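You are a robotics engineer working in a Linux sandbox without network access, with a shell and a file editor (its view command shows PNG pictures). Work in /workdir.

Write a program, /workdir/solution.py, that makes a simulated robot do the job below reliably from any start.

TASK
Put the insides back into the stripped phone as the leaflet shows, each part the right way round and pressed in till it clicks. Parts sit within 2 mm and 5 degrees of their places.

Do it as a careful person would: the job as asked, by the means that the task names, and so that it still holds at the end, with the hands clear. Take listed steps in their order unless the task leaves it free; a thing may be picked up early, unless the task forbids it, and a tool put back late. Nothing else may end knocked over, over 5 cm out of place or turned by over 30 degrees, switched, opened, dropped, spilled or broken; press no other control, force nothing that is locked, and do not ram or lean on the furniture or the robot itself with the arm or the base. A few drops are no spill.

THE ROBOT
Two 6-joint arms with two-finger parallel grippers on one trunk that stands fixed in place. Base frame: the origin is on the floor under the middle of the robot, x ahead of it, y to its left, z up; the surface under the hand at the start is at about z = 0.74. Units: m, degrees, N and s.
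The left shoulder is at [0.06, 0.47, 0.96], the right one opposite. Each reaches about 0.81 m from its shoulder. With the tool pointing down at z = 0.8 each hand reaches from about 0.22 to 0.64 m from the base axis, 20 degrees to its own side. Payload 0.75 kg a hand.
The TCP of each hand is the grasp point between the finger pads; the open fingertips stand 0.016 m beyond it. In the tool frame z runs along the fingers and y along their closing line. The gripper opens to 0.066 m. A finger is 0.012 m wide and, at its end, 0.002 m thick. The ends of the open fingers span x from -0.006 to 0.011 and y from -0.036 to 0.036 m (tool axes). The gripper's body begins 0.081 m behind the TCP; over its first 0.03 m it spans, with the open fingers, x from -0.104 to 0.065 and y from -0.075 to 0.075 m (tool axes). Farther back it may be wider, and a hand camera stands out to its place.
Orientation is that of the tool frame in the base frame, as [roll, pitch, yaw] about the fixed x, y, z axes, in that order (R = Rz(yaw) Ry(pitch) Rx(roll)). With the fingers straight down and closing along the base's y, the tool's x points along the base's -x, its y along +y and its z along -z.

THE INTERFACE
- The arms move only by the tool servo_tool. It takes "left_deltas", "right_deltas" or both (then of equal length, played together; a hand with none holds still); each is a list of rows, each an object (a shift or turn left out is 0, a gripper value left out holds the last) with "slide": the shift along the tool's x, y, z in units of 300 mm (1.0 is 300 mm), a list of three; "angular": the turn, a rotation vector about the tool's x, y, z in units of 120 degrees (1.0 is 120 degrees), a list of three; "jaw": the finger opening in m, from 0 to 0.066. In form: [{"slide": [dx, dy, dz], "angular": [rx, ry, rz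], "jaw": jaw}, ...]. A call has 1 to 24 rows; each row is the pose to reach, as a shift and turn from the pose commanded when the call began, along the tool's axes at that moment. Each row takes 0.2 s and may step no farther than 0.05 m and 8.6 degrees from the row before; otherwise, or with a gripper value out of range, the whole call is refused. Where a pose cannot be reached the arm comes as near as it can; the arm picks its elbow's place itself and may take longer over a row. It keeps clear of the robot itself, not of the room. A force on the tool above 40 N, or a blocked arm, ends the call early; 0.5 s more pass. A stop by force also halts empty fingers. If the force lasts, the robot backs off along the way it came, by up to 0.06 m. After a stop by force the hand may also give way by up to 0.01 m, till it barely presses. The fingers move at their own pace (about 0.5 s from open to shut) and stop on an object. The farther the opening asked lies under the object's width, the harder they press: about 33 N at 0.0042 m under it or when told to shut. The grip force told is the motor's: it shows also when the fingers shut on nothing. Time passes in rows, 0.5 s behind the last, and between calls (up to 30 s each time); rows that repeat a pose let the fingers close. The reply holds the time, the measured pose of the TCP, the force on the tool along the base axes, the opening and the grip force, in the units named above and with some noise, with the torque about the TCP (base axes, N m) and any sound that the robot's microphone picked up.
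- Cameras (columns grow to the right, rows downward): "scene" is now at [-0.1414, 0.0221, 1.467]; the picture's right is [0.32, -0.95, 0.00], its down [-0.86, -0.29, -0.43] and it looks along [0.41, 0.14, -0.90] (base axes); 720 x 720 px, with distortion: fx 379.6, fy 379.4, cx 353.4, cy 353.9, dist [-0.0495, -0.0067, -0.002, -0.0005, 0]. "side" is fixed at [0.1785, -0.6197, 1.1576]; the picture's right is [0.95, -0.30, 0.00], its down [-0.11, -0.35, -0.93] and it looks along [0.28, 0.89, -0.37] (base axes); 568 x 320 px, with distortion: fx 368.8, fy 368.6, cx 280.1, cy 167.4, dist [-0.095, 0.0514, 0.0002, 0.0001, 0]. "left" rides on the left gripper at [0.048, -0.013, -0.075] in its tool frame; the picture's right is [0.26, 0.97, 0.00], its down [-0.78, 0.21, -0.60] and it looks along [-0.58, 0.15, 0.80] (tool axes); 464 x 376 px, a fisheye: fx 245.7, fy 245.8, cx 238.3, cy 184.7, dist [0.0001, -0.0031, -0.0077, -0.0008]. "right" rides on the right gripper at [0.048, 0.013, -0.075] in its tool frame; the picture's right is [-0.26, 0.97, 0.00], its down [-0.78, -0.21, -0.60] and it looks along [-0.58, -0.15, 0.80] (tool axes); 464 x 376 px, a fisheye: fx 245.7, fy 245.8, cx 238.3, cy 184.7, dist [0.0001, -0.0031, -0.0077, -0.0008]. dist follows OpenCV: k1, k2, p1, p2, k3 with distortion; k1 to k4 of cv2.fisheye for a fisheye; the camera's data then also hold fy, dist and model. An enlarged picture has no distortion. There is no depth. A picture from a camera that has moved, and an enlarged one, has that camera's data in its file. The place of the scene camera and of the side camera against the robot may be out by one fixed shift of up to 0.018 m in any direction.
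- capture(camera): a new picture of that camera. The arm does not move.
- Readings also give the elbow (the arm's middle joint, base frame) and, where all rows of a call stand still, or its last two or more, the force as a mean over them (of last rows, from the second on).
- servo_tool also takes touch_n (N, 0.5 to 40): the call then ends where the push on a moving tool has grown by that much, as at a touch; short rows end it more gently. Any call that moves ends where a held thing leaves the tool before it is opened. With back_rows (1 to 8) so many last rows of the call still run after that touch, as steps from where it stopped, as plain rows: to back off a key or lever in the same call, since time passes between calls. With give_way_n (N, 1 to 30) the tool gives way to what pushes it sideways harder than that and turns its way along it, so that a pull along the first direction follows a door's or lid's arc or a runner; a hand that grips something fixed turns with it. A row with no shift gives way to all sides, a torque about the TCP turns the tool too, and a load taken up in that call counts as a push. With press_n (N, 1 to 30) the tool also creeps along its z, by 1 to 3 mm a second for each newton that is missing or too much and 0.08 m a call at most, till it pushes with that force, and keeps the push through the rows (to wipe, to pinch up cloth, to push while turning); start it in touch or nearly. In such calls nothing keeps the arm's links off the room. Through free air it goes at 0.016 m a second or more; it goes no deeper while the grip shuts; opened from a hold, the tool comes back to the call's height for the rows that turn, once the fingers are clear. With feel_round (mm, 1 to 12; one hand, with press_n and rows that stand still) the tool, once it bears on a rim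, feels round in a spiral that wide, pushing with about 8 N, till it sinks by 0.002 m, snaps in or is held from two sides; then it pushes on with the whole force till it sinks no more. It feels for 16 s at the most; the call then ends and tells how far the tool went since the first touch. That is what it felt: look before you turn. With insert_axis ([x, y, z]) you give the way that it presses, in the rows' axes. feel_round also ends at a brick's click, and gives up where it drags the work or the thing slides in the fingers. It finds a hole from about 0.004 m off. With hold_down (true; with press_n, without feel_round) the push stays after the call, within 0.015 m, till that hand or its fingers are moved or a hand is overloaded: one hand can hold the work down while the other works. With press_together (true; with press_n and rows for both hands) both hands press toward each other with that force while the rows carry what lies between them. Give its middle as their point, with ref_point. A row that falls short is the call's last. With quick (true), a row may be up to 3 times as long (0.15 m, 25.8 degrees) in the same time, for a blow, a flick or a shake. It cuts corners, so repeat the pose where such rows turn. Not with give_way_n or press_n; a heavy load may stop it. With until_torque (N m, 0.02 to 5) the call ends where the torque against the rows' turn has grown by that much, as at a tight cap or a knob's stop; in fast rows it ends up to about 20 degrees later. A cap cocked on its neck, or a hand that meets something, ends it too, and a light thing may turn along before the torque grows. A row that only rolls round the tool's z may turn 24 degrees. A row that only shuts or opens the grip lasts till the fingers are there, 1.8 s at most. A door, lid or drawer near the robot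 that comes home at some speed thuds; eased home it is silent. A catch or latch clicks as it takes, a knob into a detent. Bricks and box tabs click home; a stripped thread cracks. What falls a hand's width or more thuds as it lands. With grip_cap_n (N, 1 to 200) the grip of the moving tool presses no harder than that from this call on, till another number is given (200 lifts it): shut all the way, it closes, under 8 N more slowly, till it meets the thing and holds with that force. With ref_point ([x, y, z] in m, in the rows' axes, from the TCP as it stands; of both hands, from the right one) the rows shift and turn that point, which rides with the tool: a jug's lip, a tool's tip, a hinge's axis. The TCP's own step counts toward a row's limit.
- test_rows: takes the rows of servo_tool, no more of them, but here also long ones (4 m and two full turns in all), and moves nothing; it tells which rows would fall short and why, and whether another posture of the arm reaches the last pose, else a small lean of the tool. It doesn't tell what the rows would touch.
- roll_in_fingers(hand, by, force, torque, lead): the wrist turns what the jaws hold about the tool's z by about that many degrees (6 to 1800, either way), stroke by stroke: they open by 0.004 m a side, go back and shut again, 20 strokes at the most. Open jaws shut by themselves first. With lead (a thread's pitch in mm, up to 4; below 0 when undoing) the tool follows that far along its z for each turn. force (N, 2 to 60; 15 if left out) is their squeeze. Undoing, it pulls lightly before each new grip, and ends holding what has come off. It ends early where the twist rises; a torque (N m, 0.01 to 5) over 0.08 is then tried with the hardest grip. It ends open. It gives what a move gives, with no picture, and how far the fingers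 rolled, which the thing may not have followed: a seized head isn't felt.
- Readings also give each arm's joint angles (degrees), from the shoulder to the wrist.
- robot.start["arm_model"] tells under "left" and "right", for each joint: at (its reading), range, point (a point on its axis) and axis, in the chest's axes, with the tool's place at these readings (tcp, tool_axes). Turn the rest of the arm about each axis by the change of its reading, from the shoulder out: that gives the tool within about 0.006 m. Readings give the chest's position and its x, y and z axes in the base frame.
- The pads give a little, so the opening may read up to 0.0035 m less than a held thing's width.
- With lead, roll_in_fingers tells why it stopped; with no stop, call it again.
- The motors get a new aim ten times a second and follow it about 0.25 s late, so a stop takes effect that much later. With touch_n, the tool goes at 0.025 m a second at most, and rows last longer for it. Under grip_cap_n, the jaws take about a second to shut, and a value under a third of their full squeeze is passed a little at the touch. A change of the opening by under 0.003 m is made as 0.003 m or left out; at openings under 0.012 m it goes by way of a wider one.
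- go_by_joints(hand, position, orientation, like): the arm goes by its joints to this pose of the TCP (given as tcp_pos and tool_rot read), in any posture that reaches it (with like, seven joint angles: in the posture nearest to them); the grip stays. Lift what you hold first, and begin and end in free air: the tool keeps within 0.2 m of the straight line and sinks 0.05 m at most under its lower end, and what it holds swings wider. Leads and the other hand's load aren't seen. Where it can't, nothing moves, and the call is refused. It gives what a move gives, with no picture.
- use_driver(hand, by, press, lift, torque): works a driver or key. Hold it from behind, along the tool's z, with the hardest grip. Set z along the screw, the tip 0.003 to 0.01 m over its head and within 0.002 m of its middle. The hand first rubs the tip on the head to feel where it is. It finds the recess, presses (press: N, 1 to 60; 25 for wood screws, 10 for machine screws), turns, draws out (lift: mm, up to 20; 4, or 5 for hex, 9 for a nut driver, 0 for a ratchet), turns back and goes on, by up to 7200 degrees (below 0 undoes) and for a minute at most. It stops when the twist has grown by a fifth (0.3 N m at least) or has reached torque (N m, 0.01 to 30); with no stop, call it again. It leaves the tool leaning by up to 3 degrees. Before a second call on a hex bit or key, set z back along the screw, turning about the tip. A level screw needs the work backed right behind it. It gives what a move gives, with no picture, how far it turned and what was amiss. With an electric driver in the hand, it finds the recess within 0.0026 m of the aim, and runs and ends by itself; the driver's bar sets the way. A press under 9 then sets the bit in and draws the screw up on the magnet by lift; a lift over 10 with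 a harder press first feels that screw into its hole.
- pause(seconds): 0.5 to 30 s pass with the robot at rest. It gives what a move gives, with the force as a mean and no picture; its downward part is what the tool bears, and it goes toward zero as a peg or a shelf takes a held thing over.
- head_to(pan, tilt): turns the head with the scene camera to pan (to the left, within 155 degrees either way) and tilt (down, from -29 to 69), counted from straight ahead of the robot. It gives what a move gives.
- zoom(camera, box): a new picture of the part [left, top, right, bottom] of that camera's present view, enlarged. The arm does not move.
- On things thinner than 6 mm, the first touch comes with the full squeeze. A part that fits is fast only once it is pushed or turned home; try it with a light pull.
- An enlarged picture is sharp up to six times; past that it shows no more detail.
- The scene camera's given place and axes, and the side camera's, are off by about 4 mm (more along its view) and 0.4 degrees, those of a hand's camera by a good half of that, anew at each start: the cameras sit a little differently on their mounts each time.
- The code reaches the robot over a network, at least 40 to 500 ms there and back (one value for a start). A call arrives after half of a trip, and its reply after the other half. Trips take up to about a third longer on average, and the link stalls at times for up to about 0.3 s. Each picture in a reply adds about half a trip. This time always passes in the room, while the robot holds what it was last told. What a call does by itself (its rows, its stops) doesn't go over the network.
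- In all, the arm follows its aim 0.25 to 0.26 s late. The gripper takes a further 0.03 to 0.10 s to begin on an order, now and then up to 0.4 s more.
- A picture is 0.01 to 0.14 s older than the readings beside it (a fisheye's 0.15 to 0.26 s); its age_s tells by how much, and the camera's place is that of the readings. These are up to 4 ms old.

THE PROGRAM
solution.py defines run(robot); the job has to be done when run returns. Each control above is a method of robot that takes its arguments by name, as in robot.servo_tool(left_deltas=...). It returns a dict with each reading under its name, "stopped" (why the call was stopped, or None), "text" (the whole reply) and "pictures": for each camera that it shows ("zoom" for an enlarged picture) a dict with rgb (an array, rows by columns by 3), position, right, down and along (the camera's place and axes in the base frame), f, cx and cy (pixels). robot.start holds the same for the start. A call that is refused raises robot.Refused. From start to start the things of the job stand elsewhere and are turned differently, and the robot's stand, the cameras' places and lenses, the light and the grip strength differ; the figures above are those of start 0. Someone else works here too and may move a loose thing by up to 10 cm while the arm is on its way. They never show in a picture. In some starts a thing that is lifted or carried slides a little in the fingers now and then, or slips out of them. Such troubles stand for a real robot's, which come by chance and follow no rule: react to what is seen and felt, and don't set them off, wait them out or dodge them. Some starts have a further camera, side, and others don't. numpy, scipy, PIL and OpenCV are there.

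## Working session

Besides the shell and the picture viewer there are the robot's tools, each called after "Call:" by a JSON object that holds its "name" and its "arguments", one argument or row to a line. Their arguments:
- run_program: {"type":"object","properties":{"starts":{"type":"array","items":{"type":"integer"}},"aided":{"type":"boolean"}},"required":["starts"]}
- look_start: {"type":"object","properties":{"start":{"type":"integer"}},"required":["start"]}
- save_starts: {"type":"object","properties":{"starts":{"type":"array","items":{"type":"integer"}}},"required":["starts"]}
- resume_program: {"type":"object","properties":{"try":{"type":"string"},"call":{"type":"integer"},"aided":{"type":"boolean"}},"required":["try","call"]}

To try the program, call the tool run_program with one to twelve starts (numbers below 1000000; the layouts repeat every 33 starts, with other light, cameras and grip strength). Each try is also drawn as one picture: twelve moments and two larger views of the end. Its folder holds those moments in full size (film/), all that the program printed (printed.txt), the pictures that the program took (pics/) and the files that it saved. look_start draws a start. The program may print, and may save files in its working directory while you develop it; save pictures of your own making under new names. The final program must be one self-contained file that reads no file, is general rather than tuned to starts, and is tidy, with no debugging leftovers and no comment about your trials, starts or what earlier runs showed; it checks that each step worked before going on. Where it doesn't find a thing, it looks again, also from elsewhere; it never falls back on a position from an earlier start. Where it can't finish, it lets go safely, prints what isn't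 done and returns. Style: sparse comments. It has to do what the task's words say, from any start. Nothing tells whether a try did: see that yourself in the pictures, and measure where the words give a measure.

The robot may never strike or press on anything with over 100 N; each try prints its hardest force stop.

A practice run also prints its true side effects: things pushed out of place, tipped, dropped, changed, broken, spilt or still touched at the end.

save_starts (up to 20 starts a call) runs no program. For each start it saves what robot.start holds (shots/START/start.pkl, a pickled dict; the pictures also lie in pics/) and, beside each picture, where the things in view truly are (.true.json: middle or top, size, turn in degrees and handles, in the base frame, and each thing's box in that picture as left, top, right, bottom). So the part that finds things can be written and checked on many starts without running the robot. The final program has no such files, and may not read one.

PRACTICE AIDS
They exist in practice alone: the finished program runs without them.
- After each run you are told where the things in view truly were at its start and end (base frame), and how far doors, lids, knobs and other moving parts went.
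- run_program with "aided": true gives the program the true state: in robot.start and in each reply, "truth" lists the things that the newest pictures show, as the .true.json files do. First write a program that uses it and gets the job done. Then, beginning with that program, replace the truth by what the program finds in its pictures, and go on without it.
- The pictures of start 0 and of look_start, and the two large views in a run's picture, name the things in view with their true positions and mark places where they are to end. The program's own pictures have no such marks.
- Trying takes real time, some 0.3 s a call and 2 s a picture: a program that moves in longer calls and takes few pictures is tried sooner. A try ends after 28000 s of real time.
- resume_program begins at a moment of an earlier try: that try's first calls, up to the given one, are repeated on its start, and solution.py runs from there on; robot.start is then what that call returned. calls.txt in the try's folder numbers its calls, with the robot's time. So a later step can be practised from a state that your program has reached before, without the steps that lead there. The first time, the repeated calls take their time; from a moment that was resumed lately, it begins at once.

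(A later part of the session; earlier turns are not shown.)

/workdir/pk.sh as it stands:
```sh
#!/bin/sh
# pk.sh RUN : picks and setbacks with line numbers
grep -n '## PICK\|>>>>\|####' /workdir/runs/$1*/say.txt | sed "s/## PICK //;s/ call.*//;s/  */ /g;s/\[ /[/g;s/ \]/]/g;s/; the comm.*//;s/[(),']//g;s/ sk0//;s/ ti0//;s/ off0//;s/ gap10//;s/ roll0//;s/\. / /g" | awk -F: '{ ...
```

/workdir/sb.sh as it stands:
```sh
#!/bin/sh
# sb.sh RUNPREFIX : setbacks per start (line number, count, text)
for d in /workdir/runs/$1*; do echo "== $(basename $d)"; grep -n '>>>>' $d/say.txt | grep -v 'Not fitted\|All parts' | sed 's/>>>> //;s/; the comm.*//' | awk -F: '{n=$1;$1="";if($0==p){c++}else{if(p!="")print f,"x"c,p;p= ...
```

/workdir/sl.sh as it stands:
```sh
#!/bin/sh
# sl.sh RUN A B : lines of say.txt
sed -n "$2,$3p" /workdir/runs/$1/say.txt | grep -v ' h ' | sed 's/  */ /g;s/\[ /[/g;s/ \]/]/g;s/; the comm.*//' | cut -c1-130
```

Call:
{"name": "run_program", "arguments": {
  "starts": [100,102,105,107,109,111,113,115,118,120,123,127]
}}

```text
start 100: the program ran to its end; ended at 1556 s after 1590 calls; force stops 0; side effects: none; picture: runs/061_start100/film.png
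truly, at the start (base frame, m): main board middle [0.544, 0.185, 0.756], turned -97.0 degrees; charging board middle [0.553, -0.139, 0.756], turned -97.0 degrees; earpiece middle [0.554, 0.271, 0.757], turned -97.0 degrees; main camera middle [0.463, 0.186, 0.758], turned -97.0 degrees; wide camera middle [0.474, 0.275, 0.758], turned -97.0 degrees; zoom camera middle [0.469, 0.231, 0.758], turned -7.0 degrees; loudspeaker middle [0.473, -0.131, 0.756], turned -97.0 degrees; vibration motor middle [0.467, -0.176, 0.756], turned -7.0 degrees; phone battery middle [0.543, -0.212, 0.757], turned -97.0 degrees; board shield middle [0.623, 0.175, 0.755], turned -97.0 degrees; speaker cover middle [0.462, -0.22, 0.755], turned -97.0 degrees; charging coil middle [0.632, 0.245, 0.755], turned -97.0 degrees; short parts rest middle [0.512, -0.182, 0.748], turned -97.0 degrees; stripped phone frame middle [0.531, 0.013, 0.765], turned -96.0 degrees; long parts rest middle [0.548, 0.221, 0.748], turned -97.0 degrees; green slim plug middle [0.473, -0.369, 0.745], turned -96.0 degrees
truly, at the end (base frame, m): main board middle [0.525, 0.058, 0.766], turned -96.0 degrees; charging board middle [0.523, -0.054, 0.766], turned -96.0 degrees; earpiece middle [0.538, 0.08, 0.767], turned -95.0 degrees; front camera middle [0.515, 0.083, 0.767], turned -96.0 degrees; main camera middle [0.561, 0.075, 0.768], turned -95.0 degrees; wide camera middle [0.559, 0.059, 0.768], turned -96.0 degrees; zoom camera middle [0.558, 0.044, 0.768], turned -96.0 degrees; loudspeaker middle [0.51, -0.039, 0.766], turned -94.0 degrees; vibration motor middle [0.544, -0.042, 0.766], turned -96.0 degrees; phone battery middle [0.529, 0.003, 0.767], turned -96.0 degrees; board shield middle [0.525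, 0.058, 0.769], turned -96.0 degrees; speaker cover middle [0.524, -0.047, 0.769], turned -97.0 degrees; charging coil middle [0.529, 0.003, 0.77], turned -96.0 degrees; green lead middle [0.359, -0.402, 0.744]; yellow lead middle [0.345, -0.547, 0.744]; green wide plug middle [0.465, -0.458, 0.746], turned -96.0 degrees
>>>> All parts have clicked in. setbacks 0 real 1338

start 102: the program ran to its end; ended at 1432 s after 1721 calls; force stops 0; side effects: none; picture: runs/061_start102/film.png
truly, at the start (base frame, m): main board middle [0.504, 0.272, 0.751], turned -88.0 degrees; charging board middle [0.467, -0.069, 0.751], turned -87.0 degrees; earpiece middle [0.501, 0.358, 0.752], turned -88.0 degrees; main camera middle [0.424, 0.26, 0.753], turned -88.0 degrees; wide camera middle [0.421, 0.35, 0.753], turned -88.0 degrees; zoom camera middle [0.423, 0.305, 0.753], turned 2.0 degrees; loudspeaker middle [0.387, -0.076, 0.751], turned -87.0 degrees; vibration motor middle [0.39, -0.121, 0.751], turned 3.0 degrees; phone battery middle [0.471, -0.143, 0.752], turned -87.0 degrees; board shield middle [0.584, 0.274, 0.75], turned -88.0 degrees; speaker cover middle [0.392, -0.165, 0.75], turned -87.0 degrees; charging coil middle [0.582, 0.344, 0.75], turned -88.0 degrees; short parts rest middle [0.435, -0.119, 0.743], turned -87.0 degrees; stripped phone frame middle [0.511, 0.101, 0.76], turned -89.0 degrees; long parts rest middle [0.503, 0.308, 0.743], turned -88.0 degrees; green slim plug middle [0.495, -0.285, 0.74], turned -89.0 degrees
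truly, at the end (base frame, m): main board middle [0.5, 0.145, 0.761], turned -89.0 degrees; charging board middle [0.51, 0.034, 0.761], turned -90.0 degrees; earpiece middle [0.51, 0.169, 0.762], turned -90.0 degrees; front camera middle [0.487, 0.169, 0.762], turned -92.0 degrees; main camera middle [0.534, 0.166, 0.763], turned -89.0 degrees; wide camera middle [0.534, 0.15, 0.763], turned -90.0 degrees; zoom camera middle [0.534, 0.135, 0.763], turned -90.0 degrees; loudspeaker middle [0.495, 0.047, 0.761], turned -90.0 degrees; vibration motor middle [0.529, 0.048, 0.761], turned -90.0 degrees; phone battery middle [0.51, 0.091, 0.762], turned -90.0 degrees; board shield middle [0.5, 0.145, 0.764], turned -89.0 degrees; speaker cover middle [0.51, 0.041, 0.764], turned -90.0 degrees; charging coil middle [0.51, 0.091, 0.765], turned -90.0 degrees; yellow lead middle [0.386, -0.476, 0.739]; green lead middle [0.385, -0.33, 0.739]; yellow slim plug middle [0.496, -0.43, 0.74], turned -89.0 degrees
>>>> All parts have clicked in. setbacks 0 real 1305

start 105: the program ran to its end; ended at 1438 s after 1804 calls; force stops 0; side effects: none; picture: runs/061_start105/film.png
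truly, at the start (base frame, m): main board middle [0.501, 0.219, 0.762], turned -90.0 degrees; charging board middle [0.519, -0.103, 0.762], turned -97.0 degrees; earpiece middle [0.502, 0.305, 0.762], turned -90.0 degrees; front camera middle [0.501, 0.269, 0.763], turned -90.0 degrees; main camera middle [0.421, 0.21, 0.764], turned -90.0 degrees; wide camera middle [0.422, 0.3, 0.763], turned -90.0 degrees; zoom camera middle [0.421, 0.255, 0.763], turned 0.0 degrees; loudspeaker middle [0.439, -0.097, 0.762], turned -97.0 degrees; vibration motor middle [0.434, -0.141, 0.762], turned -7.0 degrees; phone battery middle [0.51, -0.176, 0.762], turned -97.0 degrees; board shield middle [0.581, 0.218, 0.761], turned -90.0 degrees; speaker cover middle [0.429, -0.185, 0.761], turned -97.0 degrees; charging coil middle [0.582, 0.288, 0.761], turned -90.0 degrees; short parts rest middle [0.479, -0.147, 0.754], turned -97.0 degrees; long parts rest middle [0.501, 0.255, 0.754], turned -90.0 degrees; stripped phone frame middle [0.53, 0.059, 0.771], turned -94.0 degrees
truly, at the end (base frame, m): main board middle [0.522, 0.104, 0.772], turned -94.0 degrees; charging board middle [0.524, -0.008, 0.772], turned -94.0 degrees; earpiece middle [0.534, 0.127, 0.773], turned -94.0 degrees; front camera middle [0.511, 0.129, 0.773], turned -94.0 degrees; main camera middle [0.558, 0.122, 0.774], turned -94.0 degrees; wide camera middle [0.557, 0.106, 0.774], turned -94.0 degrees; zoom camera middle [0.555, 0.092, 0.774], turned -94.0 degrees; loudspeaker middle [0.51, 0.007, 0.772], turned -94.0 degrees; vibration motor middle [0.544, 0.005, 0.772], turned -94.0 degrees; phone battery middle [0.528, 0.049, 0.772], turned -94.0 degrees; board shield middle [0.522, 0.104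, 0.775], turned -94.0 degrees; speaker cover middle [0.524, 0.0, 0.775], turned -94.0 degrees; charging coil middle [0.528, 0.049, 0.775], turned -94.0 degrees; yellow lead middle [0.36, -0.506, 0.749]; green lead middle [0.37, -0.361, 0.749]; yellow slim plug middle [0.473, -0.469, 0.751], turned -94.0 degrees
>>>> All parts have clicked in. setbacks 1 real 1271

start 107: the program ran to its end; ended at 1338 s after 1401 calls; force stops 0; side effects: none; picture: runs/061_start107/film.png
truly, at the start (base frame, m): main board middle [0.394, 0.286, 0.76], turned -88.0 degrees; charging board middle [0.389, -0.06, 0.76], turned -88.0 degrees; earpiece middle [0.392, 0.372, 0.76], turned -88.0 degrees; front camera middle [0.393, 0.336, 0.761], turned -88.0 degrees; main camera middle [0.314, 0.274, 0.762], turned -88.0 degrees; wide camera middle [0.312, 0.364, 0.761], turned -88.0 degrees; zoom camera middle [0.313, 0.319, 0.761], turned 2.0 degrees; loudspeaker middle [0.309, -0.066, 0.76], turned -88.0 degrees; vibration motor middle [0.311, -0.111, 0.76], turned 2.0 degrees; phone battery middle [0.392, -0.134, 0.76], turned -88.0 degrees; board shield middle [0.474, 0.288, 0.759], turned -88.0 degrees; speaker cover middle [0.313, -0.155, 0.759], turned -88.0 degrees; charging coil middle [0.472, 0.358, 0.759], turned -88.0 degrees; stripped phone frame middle [0.425, 0.106, 0.769], turned -86.0 degrees; short parts rest middle [0.356, -0.109, 0.752], turned -88.0 degrees; long parts rest middle [0.393, 0.322, 0.752], turned -88.0 degrees
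truly, at the end (base frame, m): main board middle [0.411, 0.15, 0.77], turned -86.0 degrees; charging board middle [0.428, 0.039, 0.77], turned -86.0 degrees; earpiece middle [0.42, 0.174, 0.771], turned -86.0 degrees; front camera middle [0.397, 0.172, 0.771], turned -86.0 degrees; main camera middle [0.444, 0.172, 0.772], turned -86.0 degrees; wide camera middle [0.445, 0.156, 0.772], turned -86.0 degrees; zoom camera middle [0.446, 0.142, 0.772], turned -87.0 degrees; loudspeaker middle [0.412, 0.052, 0.77], turned -86.0 degrees; vibration motor middle [0.446, 0.054, 0.77], turned -86.0 degrees; phone battery middle [0.424, 0.096, 0.77], turned -86.0 degrees; board shield middle [0.411, 0.15, 0.773], turned -86.0 degrees; speaker cover middle [0.428, 0.046, 0.773], turned -86.0 degrees; charging coil middle [0.424, 0.096, 0.773], turned -86.0 degrees; yellow lead middle [0.333, -0.477, 0.747]; yellow slim plug middle [0.44, -0.425, 0.749], turned -86.0 degrees; yellow wide plug middle [0.446, -0.514, 0.75], turned -86.0 degrees
>>>> All parts have clicked in. setbacks 0 real 1185

start 109: the program ran to its end; ended at 1778 s after 1717 calls; force stops 0; side effects: none; picture: runs/061_start109/film.png
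truly, at the start (base frame, m): main board middle [0.452, 0.25, 0.752], turned -96.0 degrees; charging board middle [0.462, -0.093, 0.752], turned -108.0 degrees; earpiece middle [0.462, 0.335, 0.752], turned -96.0 degrees; front camera middle [0.458, 0.3, 0.753], turned -96.0 degrees; main camera middle [0.372, 0.25, 0.754], turned -96.0 degrees; wide camera middle [0.382, 0.34, 0.753], turned -96.0 degrees; zoom camera middle [0.377, 0.295, 0.753], turned -6.0 degrees; loudspeaker middle [0.385, -0.07, 0.752], turned -108.0 degrees; vibration motor middle [0.371, -0.113, 0.752], turned -18.0 degrees; phone battery middle [0.438, -0.163, 0.752], turned -108.0 degrees; board shield middle [0.532, 0.241, 0.751], turned -96.0 degrees; speaker cover middle [0.357, -0.155, 0.751], turned -108.0 degrees; charging coil middle [0.539, 0.311, 0.751], turned -96.0 degrees; stripped phone frame middle [0.494, 0.069, 0.761], turned -94.0 degrees; short parts rest middle [0.413, -0.127, 0.744], turned -108.0 degrees; long parts rest middle [0.456, 0.286, 0.744], turned -96.0 degrees
truly, at the end (base frame, m): main board middle [0.486, 0.115, 0.762], turned -94.0 degrees; charging board middle [0.489, 0.003, 0.762], turned -93.0 degrees; earpiece middle [0.498, 0.138, 0.762], turned -92.0 degrees; front camera middle [0.475, 0.14, 0.763], turned -94.0 degrees; main camera middle [0.522, 0.133, 0.764], turned -93.0 degrees; wide camera middle [0.521, 0.117, 0.763], turned -93.0 degrees; zoom camera middle [0.52, 0.103, 0.763], turned -92.0 degrees; loudspeaker middle [0.475, 0.018, 0.762], turned -94.0 degrees; vibration motor middle [0.509, 0.016, 0.762], turned -94.0 degrees; phone battery middle [0.493, 0.06, 0.762], turned -93.0 degrees; board shield middle [0.486, 0.115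, 0.765], turned -94.0 degrees; speaker cover middle [0.489, 0.011, 0.765], turned -94.0 degrees; charging coil middle [0.493, 0.06, 0.765], turned -93.0 degrees; yellow lead middle [0.329, -0.496, 0.739]; yellow slim plug middle [0.441, -0.458, 0.741], turned -94.0 degrees; green lead middle [0.338, -0.351, 0.739]
>>>> All parts have clicked in. setbacks 3 real 1624

start 111: the program ran to its end; ended at 1323 s after 1233 calls; force stops 0; side effects: none; picture: runs/061_start111/film.png
truly, at the start (base frame, m): main board middle [0.343, 0.339, 0.763], turned -85.0 degrees; charging board middle [0.414, 0.004, 0.763], turned -92.0 degrees; earpiece middle [0.336, 0.425, 0.763], turned -85.0 degrees; front camera middle [0.339, 0.389, 0.763], turned -85.0 degrees; main camera middle [0.264, 0.324, 0.764], turned -85.0 degrees; wide camera middle [0.257, 0.413, 0.764], turned -85.0 degrees; zoom camera middle [0.26, 0.369, 0.764], turned 5.0 degrees; loudspeaker middle [0.334, 0.003, 0.763], turned -92.0 degrees; vibration motor middle [0.333, -0.042, 0.763], turned -2.0 degrees; phone battery middle [0.412, -0.07, 0.763], turned -92.0 degrees; board shield middle [0.423, 0.346, 0.762], turned -85.0 degrees; speaker cover middle [0.332, -0.086, 0.762], turned -92.0 degrees; charging coil middle [0.417, 0.416, 0.762], turned -85.0 degrees; short parts rest middle [0.378, -0.043, 0.754], turned -92.0 degrees; stripped phone frame middle [0.381, 0.167, 0.772], turned -88.0 degrees; long parts rest middle [0.34, 0.375, 0.754], turned -85.0 degrees
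truly, at the end (base frame, m): main board middle [0.369, 0.212, 0.773], turned -88.0 degrees; charging board middle [0.382, 0.1, 0.773], turned -88.0 degrees; earpiece middle [0.379, 0.236, 0.773], turned -89.0 degrees; front camera middle [0.356, 0.235, 0.773], turned -88.0 degrees; main camera middle [0.403, 0.233, 0.774], turned -88.0 degrees; wide camera middle [0.403, 0.217, 0.774], turned -89.0 degrees; zoom camera middle [0.403, 0.202, 0.774], turned -88.0 degrees; loudspeaker middle [0.366, 0.114, 0.773], turned -89.0 degrees; vibration motor middle [0.4, 0.115, 0.773], turned -89.0 degrees; phone battery middle [0.38, 0.158, 0.773], turned -89.0 degrees; board shield middle [0.369, 0.212, 0.775], turned -88.0 degrees; speaker cover middle [0.381, 0.108, 0.775], turned -89.0 degrees; charging coil middle [0.38, 0.158, 0.776], turned -89.0 degrees; yellow wide plug middle [0.378, -0.453, 0.752], turned -88.0 degrees; yellow lead middle [0.266, -0.411, 0.75]; long parts rest middle [0.34, 0.375, 0.754], turned -85.0 degrees
>>>> All parts have clicked in. setbacks 0 real 1131

start 113: the program ran to its end; ended at 1610 s after 1418 calls; force stops 0; side effects: none; picture: runs/061_start113/film.png
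truly, at the start (base frame, m): main board middle [0.475, 0.265, 0.756], turned -97.0 degrees; charging board middle [0.48, -0.077, 0.756], turned -82.0 degrees; earpiece middle [0.486, 0.351, 0.757], turned -97.0 degrees; front camera middle [0.481, 0.315, 0.757], turned -97.0 degrees; main camera middle [0.395, 0.266, 0.758], turned -97.0 degrees; wide camera middle [0.406, 0.355, 0.758], turned -97.0 degrees; zoom camera middle [0.4, 0.311, 0.758], turned -7.0 degrees; loudspeaker middle [0.401, -0.091, 0.756], turned -82.0 degrees; vibration motor middle [0.408, -0.135, 0.756], turned 8.0 degrees; phone battery middle [0.49, -0.15, 0.756], turned -82.0 degrees; board shield middle [0.555, 0.256, 0.755], turned -97.0 degrees; speaker cover middle [0.414, -0.179, 0.755], turned -82.0 degrees; charging coil middle [0.563, 0.325, 0.755], turned -97.0 degrees; stripped phone frame middle [0.48, 0.078, 0.765], turned -94.0 degrees; long parts rest middle [0.48, 0.301, 0.748], turned -97.0 degrees; short parts rest middle [0.452, -0.129, 0.748], turned -82.0 degrees
truly, at the end (base frame, m): main board middle [0.473, 0.124, 0.766], turned -95.0 degrees; charging board middle [0.473, 0.012, 0.766], turned -94.0 degrees; earpiece middle [0.485, 0.147, 0.767], turned -92.0 degrees; front camera middle [0.462, 0.149, 0.767], turned -95.0 degrees; main camera middle [0.508, 0.142, 0.768], turned -95.0 degrees; wide camera middle [0.507, 0.126, 0.768], turned -95.0 degrees; zoom camera middle [0.506, 0.111, 0.768], turned -92.0 degrees; loudspeaker middle [0.459, 0.027, 0.766], turned -94.0 degrees; vibration motor middle [0.493, 0.024, 0.766], turned -95.0 degrees; phone battery middle [0.478, 0.069, 0.766], turned -95.0 degrees; board shield middle [0.473, 0.124,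 0.769], turned -95.0 degrees; speaker cover middle [0.474, 0.019, 0.769], turned -95.0 degrees; charging coil middle [0.478, 0.069, 0.77], turned -94.0 degrees; yellow lead middle [0.305, -0.485, 0.743]; yellow slim plug middle [0.418, -0.448, 0.745], turned -94.0 degrees; yellow wide plug middle [0.412, -0.538, 0.746], turned -94.0 degrees
>>>> All parts have clicked in. setbacks 0 real 1374

start 115: the program ran to its end; ended at 1536 s after 1442 calls; force stops 0; side effects: none; picture: runs/061_start115/film.png
truly, at the start (base frame, m): main board middle [0.586, 0.235, 0.748], turned -88.0 degrees; charging board middle [0.613, -0.097, 0.748], turned -101.0 degrees; earpiece middle [0.584, 0.321, 0.749], turned -88.0 degrees; front camera middle [0.585, 0.285, 0.749], turned -88.0 degrees; main camera middle [0.507, 0.224, 0.75], turned -88.0 degrees; wide camera middle [0.504, 0.314, 0.75], turned -88.0 degrees; zoom camera middle [0.505, 0.269, 0.75], turned 2.0 degrees; loudspeaker middle [0.534, -0.085, 0.748], turned -101.0 degrees; vibration motor middle [0.526, -0.129, 0.748], turned -11.0 degrees; phone battery middle [0.599, -0.169, 0.749], turned -101.0 degrees; board shield middle [0.666, 0.238, 0.747], turned -88.0 degrees; speaker cover middle [0.517, -0.172, 0.747], turned -101.0 degrees; charging coil middle [0.664, 0.308, 0.747], turned -88.0 degrees; short parts rest middle [0.57, -0.137, 0.74], turned -101.0 degrees; long parts rest middle [0.585, 0.271, 0.74], turned -88.0 degrees; stripped phone frame middle [0.62, 0.068, 0.757], turned -90.0 degrees
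truly, at the end (base frame, m): main board middle [0.611, 0.113, 0.758], turned -90.0 degrees; charging board middle [0.621, 0.001, 0.758], turned -90.0 degrees; earpiece middle [0.621, 0.136, 0.759], turned -91.0 degrees; front camera middle [0.598, 0.136, 0.759], turned -87.0 degrees; main camera middle [0.645, 0.133, 0.76], turned -90.0 degrees; wide camera middle [0.645, 0.117, 0.76], turned -89.0 degrees; zoom camera middle [0.645, 0.102, 0.76], turned -89.0 degrees; loudspeaker middle [0.534, -0.085, 0.748], turned -101.0 degrees; vibration motor middle [0.64, 0.015, 0.76], turned -80.0 degrees; phone battery middle [0.599, -0.169, 0.749], turned -101.0 degrees; board shield middle [0.666, 0.238, 0.747], turned -88.0 degrees; speaker cover middle [0.517, -0.172, 0.747], turned -101.0 degrees; charging coil middle [0.664, 0.308, 0.747], turned -88.0 degrees; yellow lead middle [0.491, -0.507, 0.736]; green lead middle [0.491, -0.362, 0.736]; yellow slim plug middle [0.601, -0.462, 0.738], turned -90.0 degrees
>>>> Not fitted: vibration motor, loudspeaker, battery, charging coil, speaker cover, boar setbacks 21 real 1434

start 118: the program ran to its end; ended at 1313 s after 1632 calls; force stops 0; side effects: none; picture: runs/061_start118/film.png
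truly, at the start (base frame, m): main board middle [0.446, 0.241, 0.751], turned -93.0 degrees; charging board middle [0.509, -0.103, 0.751], turned -96.0 degrees; earpiece middle [0.45, 0.326, 0.751], turned -93.0 degrees; front camera middle [0.448, 0.29, 0.751], turned -93.0 degrees; main camera middle [0.366, 0.236, 0.752], turned -93.0 degrees; wide camera middle [0.37, 0.325, 0.752], turned -93.0 degrees; zoom camera middle [0.368, 0.28, 0.752], turned -3.0 degrees; loudspeaker middle [0.429, -0.097, 0.751], turned -96.0 degrees; vibration motor middle [0.424, -0.142, 0.751], turned -6.0 degrees; phone battery middle [0.501, -0.176, 0.751], turned -96.0 degrees; board shield middle [0.526, 0.237, 0.75], turned -93.0 degrees; speaker cover middle [0.419, -0.186, 0.75], turned -96.0 degrees; charging coil middle [0.529, 0.306, 0.75], turned -93.0 degrees; stripped phone frame middle [0.458, 0.066, 0.76], turned -91.0 degrees; short parts rest middle [0.469, -0.147, 0.742], turned -96.0 degrees; long parts rest middle [0.448, 0.276, 0.742], turned -93.0 degrees
truly, at the end (base frame, m): main board middle [0.449, 0.111, 0.761], turned -91.0 degrees; charging board middle [0.456, -0.001, 0.761], turned -91.0 degrees; earpiece middle [0.46, 0.134, 0.761], turned -90.0 degrees; front camera middle [0.437, 0.135, 0.761], turned -91.0 degrees; main camera middle [0.483, 0.13, 0.762], turned -91.0 degrees; wide camera middle [0.483, 0.114, 0.762], turned -91.0 degrees; zoom camera middle [0.482, 0.1, 0.762], turned -91.0 degrees; loudspeaker middle [0.441, 0.013, 0.761], turned -91.0 degrees; vibration motor middle [0.475, 0.012, 0.761], turned -90.0 degrees; phone battery middle [0.457, 0.056, 0.761], turned -91.0 degrees; board shield middle [0.449, 0.111, 0.763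], turned -91.0 degrees; speaker cover middle [0.456, 0.006, 0.763], turned -90.0 degrees; charging coil middle [0.457, 0.056, 0.764], turned -91.0 degrees; yellow lead middle [0.317, -0.507, 0.738]; yellow slim plug middle [0.428, -0.464, 0.74], turned -91.0 degrees; green lead middle [0.32, -0.361, 0.738]
>>>> All parts have clicked in. setbacks 0 real 1280

start 120: the program ran to its end; ended at 1566 s after 1678 calls; force stops 0; side effects: none; picture: runs/061_start120/film.png
truly, at the start (base frame, m): main board middle [0.46, 0.295, 0.759], turned -92.0 degrees; charging board middle [0.506, -0.044, 0.759], turned -91.0 degrees; earpiece middle [0.462, 0.381, 0.759], turned -92.0 degrees; front camera middle [0.461, 0.345, 0.759], turned -92.0 degrees; main camera middle [0.379, 0.288, 0.76], turned -92.0 degrees; wide camera middle [0.382, 0.378, 0.76], turned -92.0 degrees; zoom camera middle [0.381, 0.333, 0.76], turned -2.0 degrees; loudspeaker middle [0.426, -0.045, 0.759], turned -91.0 degrees; vibration motor middle [0.425, -0.09, 0.759], turned -1.0 degrees; phone battery middle [0.504, -0.118, 0.759], turned -91.0 degrees; board shield middle [0.54, 0.292, 0.758], turned -92.0 degrees; speaker cover middle [0.424, -0.134, 0.758], turned -91.0 degrees; charging coil middle [0.542, 0.362, 0.758], turned -92.0 degrees; stripped phone frame middle [0.503, 0.118, 0.768], turned -88.0 degrees; short parts rest middle [0.47, -0.091, 0.75], turned -91.0 degrees; long parts rest middle [0.461, 0.331, 0.75], turned -92.0 degrees
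truly, at the end (base frame, m): main board middle [0.49, 0.163, 0.769], turned -88.0 degrees; charging board middle [0.504, 0.052, 0.769], turned -87.0 degrees; earpiece middle [0.5, 0.187, 0.769], turned -87.0 degrees; front camera middle [0.477, 0.186, 0.77], turned -87.0 degrees; main camera middle [0.524, 0.184, 0.771], turned -88.0 degrees; wide camera middle [0.524, 0.168, 0.77], turned -88.0 degrees; zoom camera middle [0.525, 0.154, 0.77], turned -88.0 degrees; loudspeaker middle [0.489, 0.065, 0.769], turned -88.0 degrees; vibration motor middle [0.523, 0.066, 0.769], turned -88.0 degrees; phone battery middle [0.502, 0.109, 0.769], turned -88.0 degrees; board shield middle [0.49, 0.163, 0.772], turned -88.0 degrees; speaker cover middle [0.504, 0.059, 0.772], turned -88.0 degrees; charging coil middle [0.502, 0.109, 0.772], turned -88.0 degrees; yellow lead middle [0.395, -0.462, 0.746]; green lead middle [0.39, -0.316, 0.746]; yellow wide plug middle [0.508, -0.502, 0.748], turned -88.0 degrees
>>>> All parts have clicked in. setbacks 0 real 1376

start 123: the program ran to its end; ended at 1460 s after 1314 calls; force stops 0; side effects: none; picture: runs/061_start123/film.png
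truly, at the start (base frame, m): main board middle [0.327, 0.261, 0.76], turned -79.0 degrees; charging board middle [0.392, -0.081, 0.76], turned -94.0 degrees; earpiece middle [0.31, 0.345, 0.761], turned -79.0 degrees; front camera middle [0.318, 0.31, 0.761], turned -79.0 degrees; main camera middle [0.251, 0.236, 0.762], turned -79.0 degrees; wide camera middle [0.233, 0.325, 0.762], turned -79.0 degrees; zoom camera middle [0.242, 0.28, 0.762], turned 11.0 degrees; loudspeaker middle [0.312, -0.078, 0.76], turned -94.0 degrees; vibration motor middle [0.308, -0.123, 0.76], turned -4.0 degrees; phone battery middle [0.386, -0.155, 0.76], turned -94.0 degrees; board shield middle [0.406, 0.277, 0.759], turned -79.0 degrees; speaker cover middle [0.305, -0.167, 0.759], turned -94.0 degrees; charging coil middle [0.392, 0.345, 0.759], turned -79.0 degrees; stripped phone frame middle [0.363, 0.089, 0.769], turned -86.0 degrees; short parts rest middle [0.353, -0.126, 0.752], turned -94.0 degrees; long parts rest middle [0.32, 0.296, 0.752], turned -79.0 degrees
truly, at the end (base frame, m): main board middle [0.35, 0.133, 0.77], turned -86.0 degrees; charging board middle [0.367, 0.022, 0.77], turned -86.0 degrees; earpiece middle [0.359, 0.157, 0.771], turned -86.0 degrees; front camera middle [0.336, 0.155, 0.771], turned -85.0 degrees; main camera middle [0.383, 0.155, 0.772], turned -86.0 degrees; wide camera middle [0.384, 0.139, 0.772], turned -85.0 degrees; zoom camera middle [0.385, 0.124, 0.772], turned -86.0 degrees; loudspeaker middle [0.351, 0.035, 0.77], turned -86.0 degrees; vibration motor middle [0.385, 0.037, 0.77], turned -86.0 degrees; phone battery middle [0.363, 0.079, 0.771], turned -86.0 degrees; board shield middle [0.35, 0.133, 0.773],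 turned -86.0 degrees; speaker cover middle [0.366, 0.029, 0.773], turned -87.0 degrees; charging coil middle [0.363, 0.079, 0.774], turned -86.0 degrees; yellow slim plug middle [0.377, -0.442, 0.749], turned -86.0 degrees; yellow lead middle [0.27, -0.493, 0.748]; yellow wide plug middle [0.383, -0.531, 0.75], turned -86.0 degrees
>>>> All parts have clicked in. setbacks 0 real 1240

start 127: the program ran to its end; ended at 582 s after 569 calls; force stops 1, the hardest at 40 N; side effects: none; picture: runs/061_start127/film.png
truly, at the start (base frame, m): main board middle [0.598, 0.251, 0.754], turned -88.0 degrees; charging board middle [0.609, -0.086, 0.754], turned -90.0 degrees; earpiece middle [0.595, 0.337, 0.754], turned -88.0 degrees; front camera middle [0.596, 0.301, 0.754], turned -88.0 degrees; main camera middle [0.518, 0.239, 0.755], turned -88.0 degrees; wide camera middle [0.515, 0.329, 0.755], turned -88.0 degrees; zoom camera middle [0.517, 0.284, 0.755], turned 2.0 degrees; loudspeaker middle [0.529, -0.09, 0.754], turned -90.0 degrees; vibration motor middle [0.529, -0.135, 0.754], turned 0.0 degrees; phone battery middle [0.609, -0.16, 0.754], turned -90.0 degrees; board shield middle [0.678, 0.254, 0.753], turned -88.0 degrees; speaker cover middle [0.529, -0.179, 0.753], turned -90.0 degrees; charging coil middle [0.675, 0.324, 0.753], turned -88.0 degrees; long parts rest middle [0.596, 0.287, 0.745], turned -88.0 degrees; short parts rest middle [0.574, -0.134, 0.745], turned -90.0 degrees; stripped phone frame middle [0.641, 0.069, 0.763], turned -91.0 degrees
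truly, at the end (base frame, m): main board middle [0.632, 0.114, 0.764], turned -91.0 degrees; charging board middle [0.64, 0.002, 0.765], turned -91.0 degrees; earpiece middle [0.595, 0.337, 0.754], turned -88.0 degrees; front camera middle [0.596, 0.301, 0.754], turned -88.0 degrees; main camera middle [0.518, 0.239, 0.755], turned -88.0 degrees; wide camera middle [0.515, 0.329, 0.755], turned -88.0 degrees; zoom camera middle [0.517, 0.284, 0.755], turned 2.0 degrees; loudspeaker middle [0.529, -0.09, 0.754], turned -90.0 degrees; vibration motor middle [0.529, -0.135, 0.754], turned 0.0 degrees; phone battery middle [0.609, -0.16, 0.754], turned -90.0 degrees; board shield middle [0.678, 0.254, 0.753], turned -88.0 degrees; speaker cover middle [0.529, -0.179, 0.753], turned -90.0 degrees; charging coil middle [0.675, 0.324, 0.753], turned -88.0 degrees; yellow lead middle [0.5, -0.503, 0.741]; green lead middle [0.503, -0.358, 0.741]; yellow slim plug middle [0.611, -0.46, 0.743], turned -91.0 degrees
>>>> Not fitted: charging board, front camera, earpiece, main camera, wide camera, zoom ca setbacks 28 real 581
```

```bash
cd /workdir; cp -r src bak/src061b; ./sb.sh 061; ./pk.sh 061_start115 40; ./pk.sh 061_start127 40
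```

```text
== 061_start100
== 061_start102
== 061_start105
332 x1  battery  stopped (left hand)  the held thing left the tool
== 061_start107
== 061_start109
336 x1  charging coil  stopped (left hand)  the held thing left the tool
358 x1  charging coil  the grip missed
364 x1  charging coil  it has to be taken another way
== 061_start111
== 061_start113
== 061_start115
105 x1  charging board  it lies beside its seat
298 x1  vibration motor  it isn't where it was
339 x2  vibration motor  no hand can press it
360 x1  vibration motor  the fingers aren't round it
362 x2  vibration motor  no hand can press it
378 x1  vibration motor  it isn't where it was
399 x2  vibration motor  no hand can press it
402 x1  vibration motor  no hand can carry it
423 x2  vibration motor  no hand can press it
426 x1  vibration motor  no hand can carry it
447 x2  vibration motor  no hand can press it
450 x1  vibration motor  no hand can carry it
471 x2  vibration motor  no hand can press it
474 x1  vibration motor  no hand can carry it
495 x1  vibration motor  no hand can press it
== 061_start118
== 061_start120
== 061_start123
== 061_start127
76 x1  charging board  out of reach
92 x2  charging board  no hand can press it
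104 x1  charging board  the grip missed
106 x2  charging board  no hand can press it
114 x1  charging board  it has to be taken another way
116 x2  charging board  no hand can press it
126 x1  charging board  the grip missed
128 x2  charging board  no hand can press it
138 x1  charging board  the grip missed
140 x2  charging board  no hand can press it
150 x1  charging board  the grip missed
152 x2  charging board  no hand can press it
165 x1  charging board  the fingers aren't round it
167 x2  charging board  no hand can press it
178 x1  charging board  the fingers aren't round it
180 x2  charging board  no hand can press it
187 x1  charging board  it has been moved
195 x1  charging board  it has to be taken another way
197 x2  charging board  no hand can press it
34:main board l yaw270 lean25 off8 h-0.6 cost1.3 to [-45 -10 6.]
66:charging board r yaw270 lean40 ti20 off21 h-1.0 cost9.6 to [67 0 6.]
105:>>>> charging board: it lies beside its seat
106:charging board l yaw270 lean50 sk6 ti13 off10 h0.6 gap2 G cost36.2 to [67 0 6.]
137:front camera l yaw270 lean15 off2 h1.5 cost0.4 to [-68 -22 6.]
165:earpiece l yaw270 lean20 off5 h2.0 cost0.7 to [-68 1 6.]
192:main camera l yaw270 lean30 off3 h2.7 cost1.5 to [-65 24 6.]
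216:wide camera l yaw270 lean30 off3 h2.7 cost3.2 to [-49 24 6.]
249:zoom camera l yaw270 lean35 off3 h2.6 cost2.6 to [-34 24 6.]
273:vibration motor r yaw270 lean25 off3 h0.3 G cost1.4 to [50 -150 -18.]
285:vibration motor l yaw270 lean40 ti25 off3 h0.3 G cost8.6 to [53 19 6.]
298:>>>> vibration motor: it isnt where it was
322:vibration motor l yaw270 lean40 ti25 off3 h0.3 G cost9.7 to [53 19 6.]
339:>>>> vibration motor: no hand can press it
341:>>>> vibration motor: no hand can press it
342:vibration motor l yaw270 lean40 sk25 off6 h4.3 gap2 G cost71.7 to [53 19 6.]
360:>>>> vibration motor: the fingers arent round it
365:vibration motor l yaw270 lean35 sk25 ti5 off3 h4.8 gap2 G cost79.3 to [53 19 6.]
378:>>>> vibration motor: it isnt where it was
402:>>>> vibration motor: no hand can carry it
426:>>>> vibration motor: no hand can carry it
496:>>>> Not fitted: vibration motor loudspeaker battery charging coil speaker cover board shield.
34:main board l yaw270 lean25 off8 h-0.6 cost1.2 to [-45 -10 6.]
67:charging board r yaw270 lean35 ti20 off21 h-0.9 cost8.9 to [67 0 6.]
76:>>>> charging board: out of reach
77:charging board r yaw270 lean40 ti30 off21 h-1.1 cost12.5 to [67 0 6.]
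92:>>>> charging board: no hand can press it
94:>>>> charging board: no hand can press it
95:charging board l yaw270 lean40 sk25 off21 h3.8 gap2 G cost77.9 to [67 0 6.]
104:>>>> charging board: the grip missed
109:charging board l yaw270 lean40 sk25 off21 h2.5 gap2 G cost62.2 to [67 0 6.]
114:>>>> charging board: it has to be taken another way
119:charging board l yaw270 lean40 sk25 off21 h3.3 gap2 G cost72.9 to [67 0 6.]
126:>>>> charging board: the grip missed
131:charging board l yaw270 lean45 sk25 off21 h3.4 gap2 G cost77.0 to [67 0 6.]
143:charging board l yaw270 lean45 sk13 ti8 off21 h-2.3 cost15.1 to [67 0 6.]
155:charging board l yaw270 lean45 sk13 ti8 off21 h-2.3 G cost16.1 to [67 0 6.]
165:>>>> charging board: the fingers arent round it
170:charging board l yaw270 lean40 sk12 ti10 off21 h-2.2 cost16.8 to [67 0 6.]
178:>>>> charging board: the fingers arent round it
183:charging board l yaw270 lean50 ti20 off21 h3.0 gap2 G cost56.5 to [67 0 6.]
187:>>>> charging board: it has been moved
188:charging board l yaw270 lean40 sk13 ti10 off21 h-2.2 cost19.1 to [67 0 6.]
195:>>>> charging board: it has to be taken another way
200:>>>> Not fitted: charging board front camera earpiece main camera wide camera zoom camera vibration motor 
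```

```bash
cd /workdir && ./sl.sh 061_start127 1 110 | cut -c1-150
```

```text
## PICK main board l yaw270 lean25 sk0 ti0 off8 h-0.6 gap10 cost1.2 to [-45. -10. 6.] roll0 call 13 real 47
 calib [-45.78 -10.23 93.96]
 v12 l long r64 s0.96 [-1.58 7.99 -7.29 0.87 2.45 -3.82]
 v13 l phone r20 s0.87 [-1.19 5.7 1.52 0.1 0.42 -0.42]
 v14 l phone r13 s0.90 [0.13 -0.3 -0.01 -0.18 -0.21 -0.16]
 v15 l long r17 s0.95 [0.87 -1.69 -0.44 0.01 -0.02 0.48]
 v16 l main b r12 s0.78 [0.6 -1.03 -0.26 0.13 -0.01 0.17]
 v17 l main b r4 s0.72 [-0.33 0. -0.1 0.12 0. -0.02]
 v18 l main b r2 s0.70 [-0.03 0.02 -0.02 -0.02 0.11 -0.01]
 v19 l main b r2 s0.67 [-0.02 0.07 -0.05 -0.13 0.25 -0.03]
 grip 33.4 12.7
 held [-0.15 -0.57 0.05 -0.11 0.84 0.51] call 83
 v20 l phone r8 s0.91 [-0.65 0.29 0.26 0.03 -0.04 -0.02]
 v21 l main b r2 s0.66 [0.05 0. 0. -0.22 -0.1 -0.01]
 v22 l frame r2 s0.95 [-0.31 0.19 -0.25 0.04 0.04 0.11]
 settle 37 [0.42 0.14 -0.29 -0.46 0.51 -0.14]
 v24 l main b r2 s0.66 [-0.01 0.02 -0.01 0.15 -0.11 -0.05]
 v25 l frame r2 s0.93 [0.28 0.68 0.08 -0. -0.04 -0.25]
 v27 l main b r2 s0.67 [-0.02 -0.02 -0. -0.07 -0.1 0.02]
 v28 l frame r2 s0.92 [0.16 0.08 0.2 -0.03 0.03 0.]
 == released [-0.14 0.35 -1.5 0. 0. -0.05] call 152
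 PRESS
 v30 l phone r7 s0.89 [-0.61 1.46 0.24 -0.79 -0.09 -0.27]
 v31 l frame r2 s0.93 [-0.28 0.5 -0.06 0.25 0.04 -0.21]
 v33 l main b r4 s0.71 [0.11 -0.6 -0. 0.15 -0.16 0.38]
 F [4. -2.3 0.6] at [-0.4 -0.14 1.93]
 F [4.2 -3.1 9.5] at [-0.29 0.32 -0.02]
 F [5.3 -2.8 10.4] at [-0.5 0.21 -0.32]
 !! call 175 t 162.3 ['heard: snap'] 0.0
 F [6. -3.3 14.4] at [-0.62 0.31 -0.91]
 F [-0.6 0.2 7.6] at [-0.62 0.2 -0.81]
 v34 l frame r2 s0.96 [-0.09 -0.18 -0.18 0.07 0.05 -0.01]
 v36 l main b r4 s0.62 [-0.13 0.25 0.01 0.07 -0.38 -0.06]
## PICK charging board r yaw270 lean35 sk0 ti20 off21 h-0.9 gap10 cost8.9 to [67. 0. 6.] roll0 call 188 real 205
 calib [-42.35 12.77 90.48]
 v43 r short r67 s0.94 [2.42 10.44 -10.4 -3.24 1.07 -3.36]
 v44 r phone r21 s0.87 [-0.54 4.72 1.56 -1.11 0.46 -0.46]
 v45 r phone r12 s0.89 [-0.6 0.72 1.15 -0.41 -0.23 -0.05]
 v46 r short r16 s0.81 [1.64 -0.42 0.81 0.47 -0.06 0.12]
 v47 r chargi r12 s0.76 [0.58 -0.13 0.05 0.23 0.02 -0.16]
 v48 r chargi r4 s0.72 [-0.03 0.19 0.37 0.21 -0.05 -0.06]
 v49 r chargi r2 s0.71 [-0.01 -0.02 0.01 0.36 -0.02 -0.04]
>>>> charging board: out of reach
## PICK charging board r yaw270 lean40 sk0 ti30 off21 h-1.1 gap10 cost12.5 to [67. 0. 6.] roll0 call 267 real 265
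 v50 r short r15 s0.77 [-0.13 0.12 0.25 0.34 0.04 -0.05]
 v51 r chargi r12 s0.75 [-0.19 -0.16 -0.17 -0. 0.01 0.08]
 v52 r chargi r4 s0.70 [0.33 0.22 0.17 -0.03 -0.04 -0.02]
 v53 r chargi r2 s0.71 [-0.03 0.03 0. 0.03 -0.04 0.]
 v54 r chargi r2 s0.70 [-0.19 0.09 0.01 0.11 -0.02 -0.03]
 grip 10.1 17.1
 held [0.12 0.95 0.57 0.4 0. -0.54] call 290
 v55 r phone r8 s0.85 [0.6 0.62 0.57 -0.04 -0.03 -0.26]
 v56 r chargi r2 s0.73 [-0.49 0.25 0.01 0.32 0.62 0.73]
 v57 r frame r2 s0.91 [0.3 0.13 -0.05 0.15 0.01 -0.28]
 v59 r chargi r2 s0.72 [0.02 0.01 0. -0.06 0.45 0.01]
 v60 r frame r2 s0.91 [-0.25 -0.07 -0.1 0.01 0.06 0.02]
 == released [-0.23 -0.21 -1.5 0. 0. 0.13] call 324
 PRESS
>>>> charging board: no hand can press it
 PRESS
>>>> charging board: no hand can press it
## PICK charging board l yaw270 lean40 sk25 ti0 off21 h3.8 gap2 G cost77.9 to [67. 0. 6.] roll0 call 324 real 314
 v62 l phone r9 s0.90 [-0.11 -0.2 -0.38 -0.14 -0.08 -0.11]
 v63 l chargi r12 s0.67 [0.76 0.6 -1.69 0.17 0. 0.11]
 v64 l chargi r4 s0.65 [-0.01 -0.08 -0.76 0.09 0.23 -0.04]
 v65 l chargi r2 s0.61 [-0.07 0.03 -0.01 -0.53 0.28 -0.33]
 feel [65.25 -17.77 11.06]
 v66 l chargi r2 s0.41 [0.69 0.6 -0. -0.04 0.07 2.26]
 v67 l chargi r6 s0.60 [0.6 0.06 0.83 -0.19 1.15 0.31]
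 !! call 368 t 351.9 [] stopped in row 1 (left hand): the force on the tool passed i 10.1
>>>> charging board: the grip missed
 PRESS
>>>> charging board: no hand can press it
 PRESS
>>>> charging board: no hand can press it
## PICK charging board l yaw270 lean40 sk25 ti0 off21 h2.5 gap2 G cost62.2 to [67. 0. 6.] roll0 call 370 real 360
 v68 l phone r7 s0.91 [0.29 -0.16 -0.56 0.13 0.09 0.21]
```

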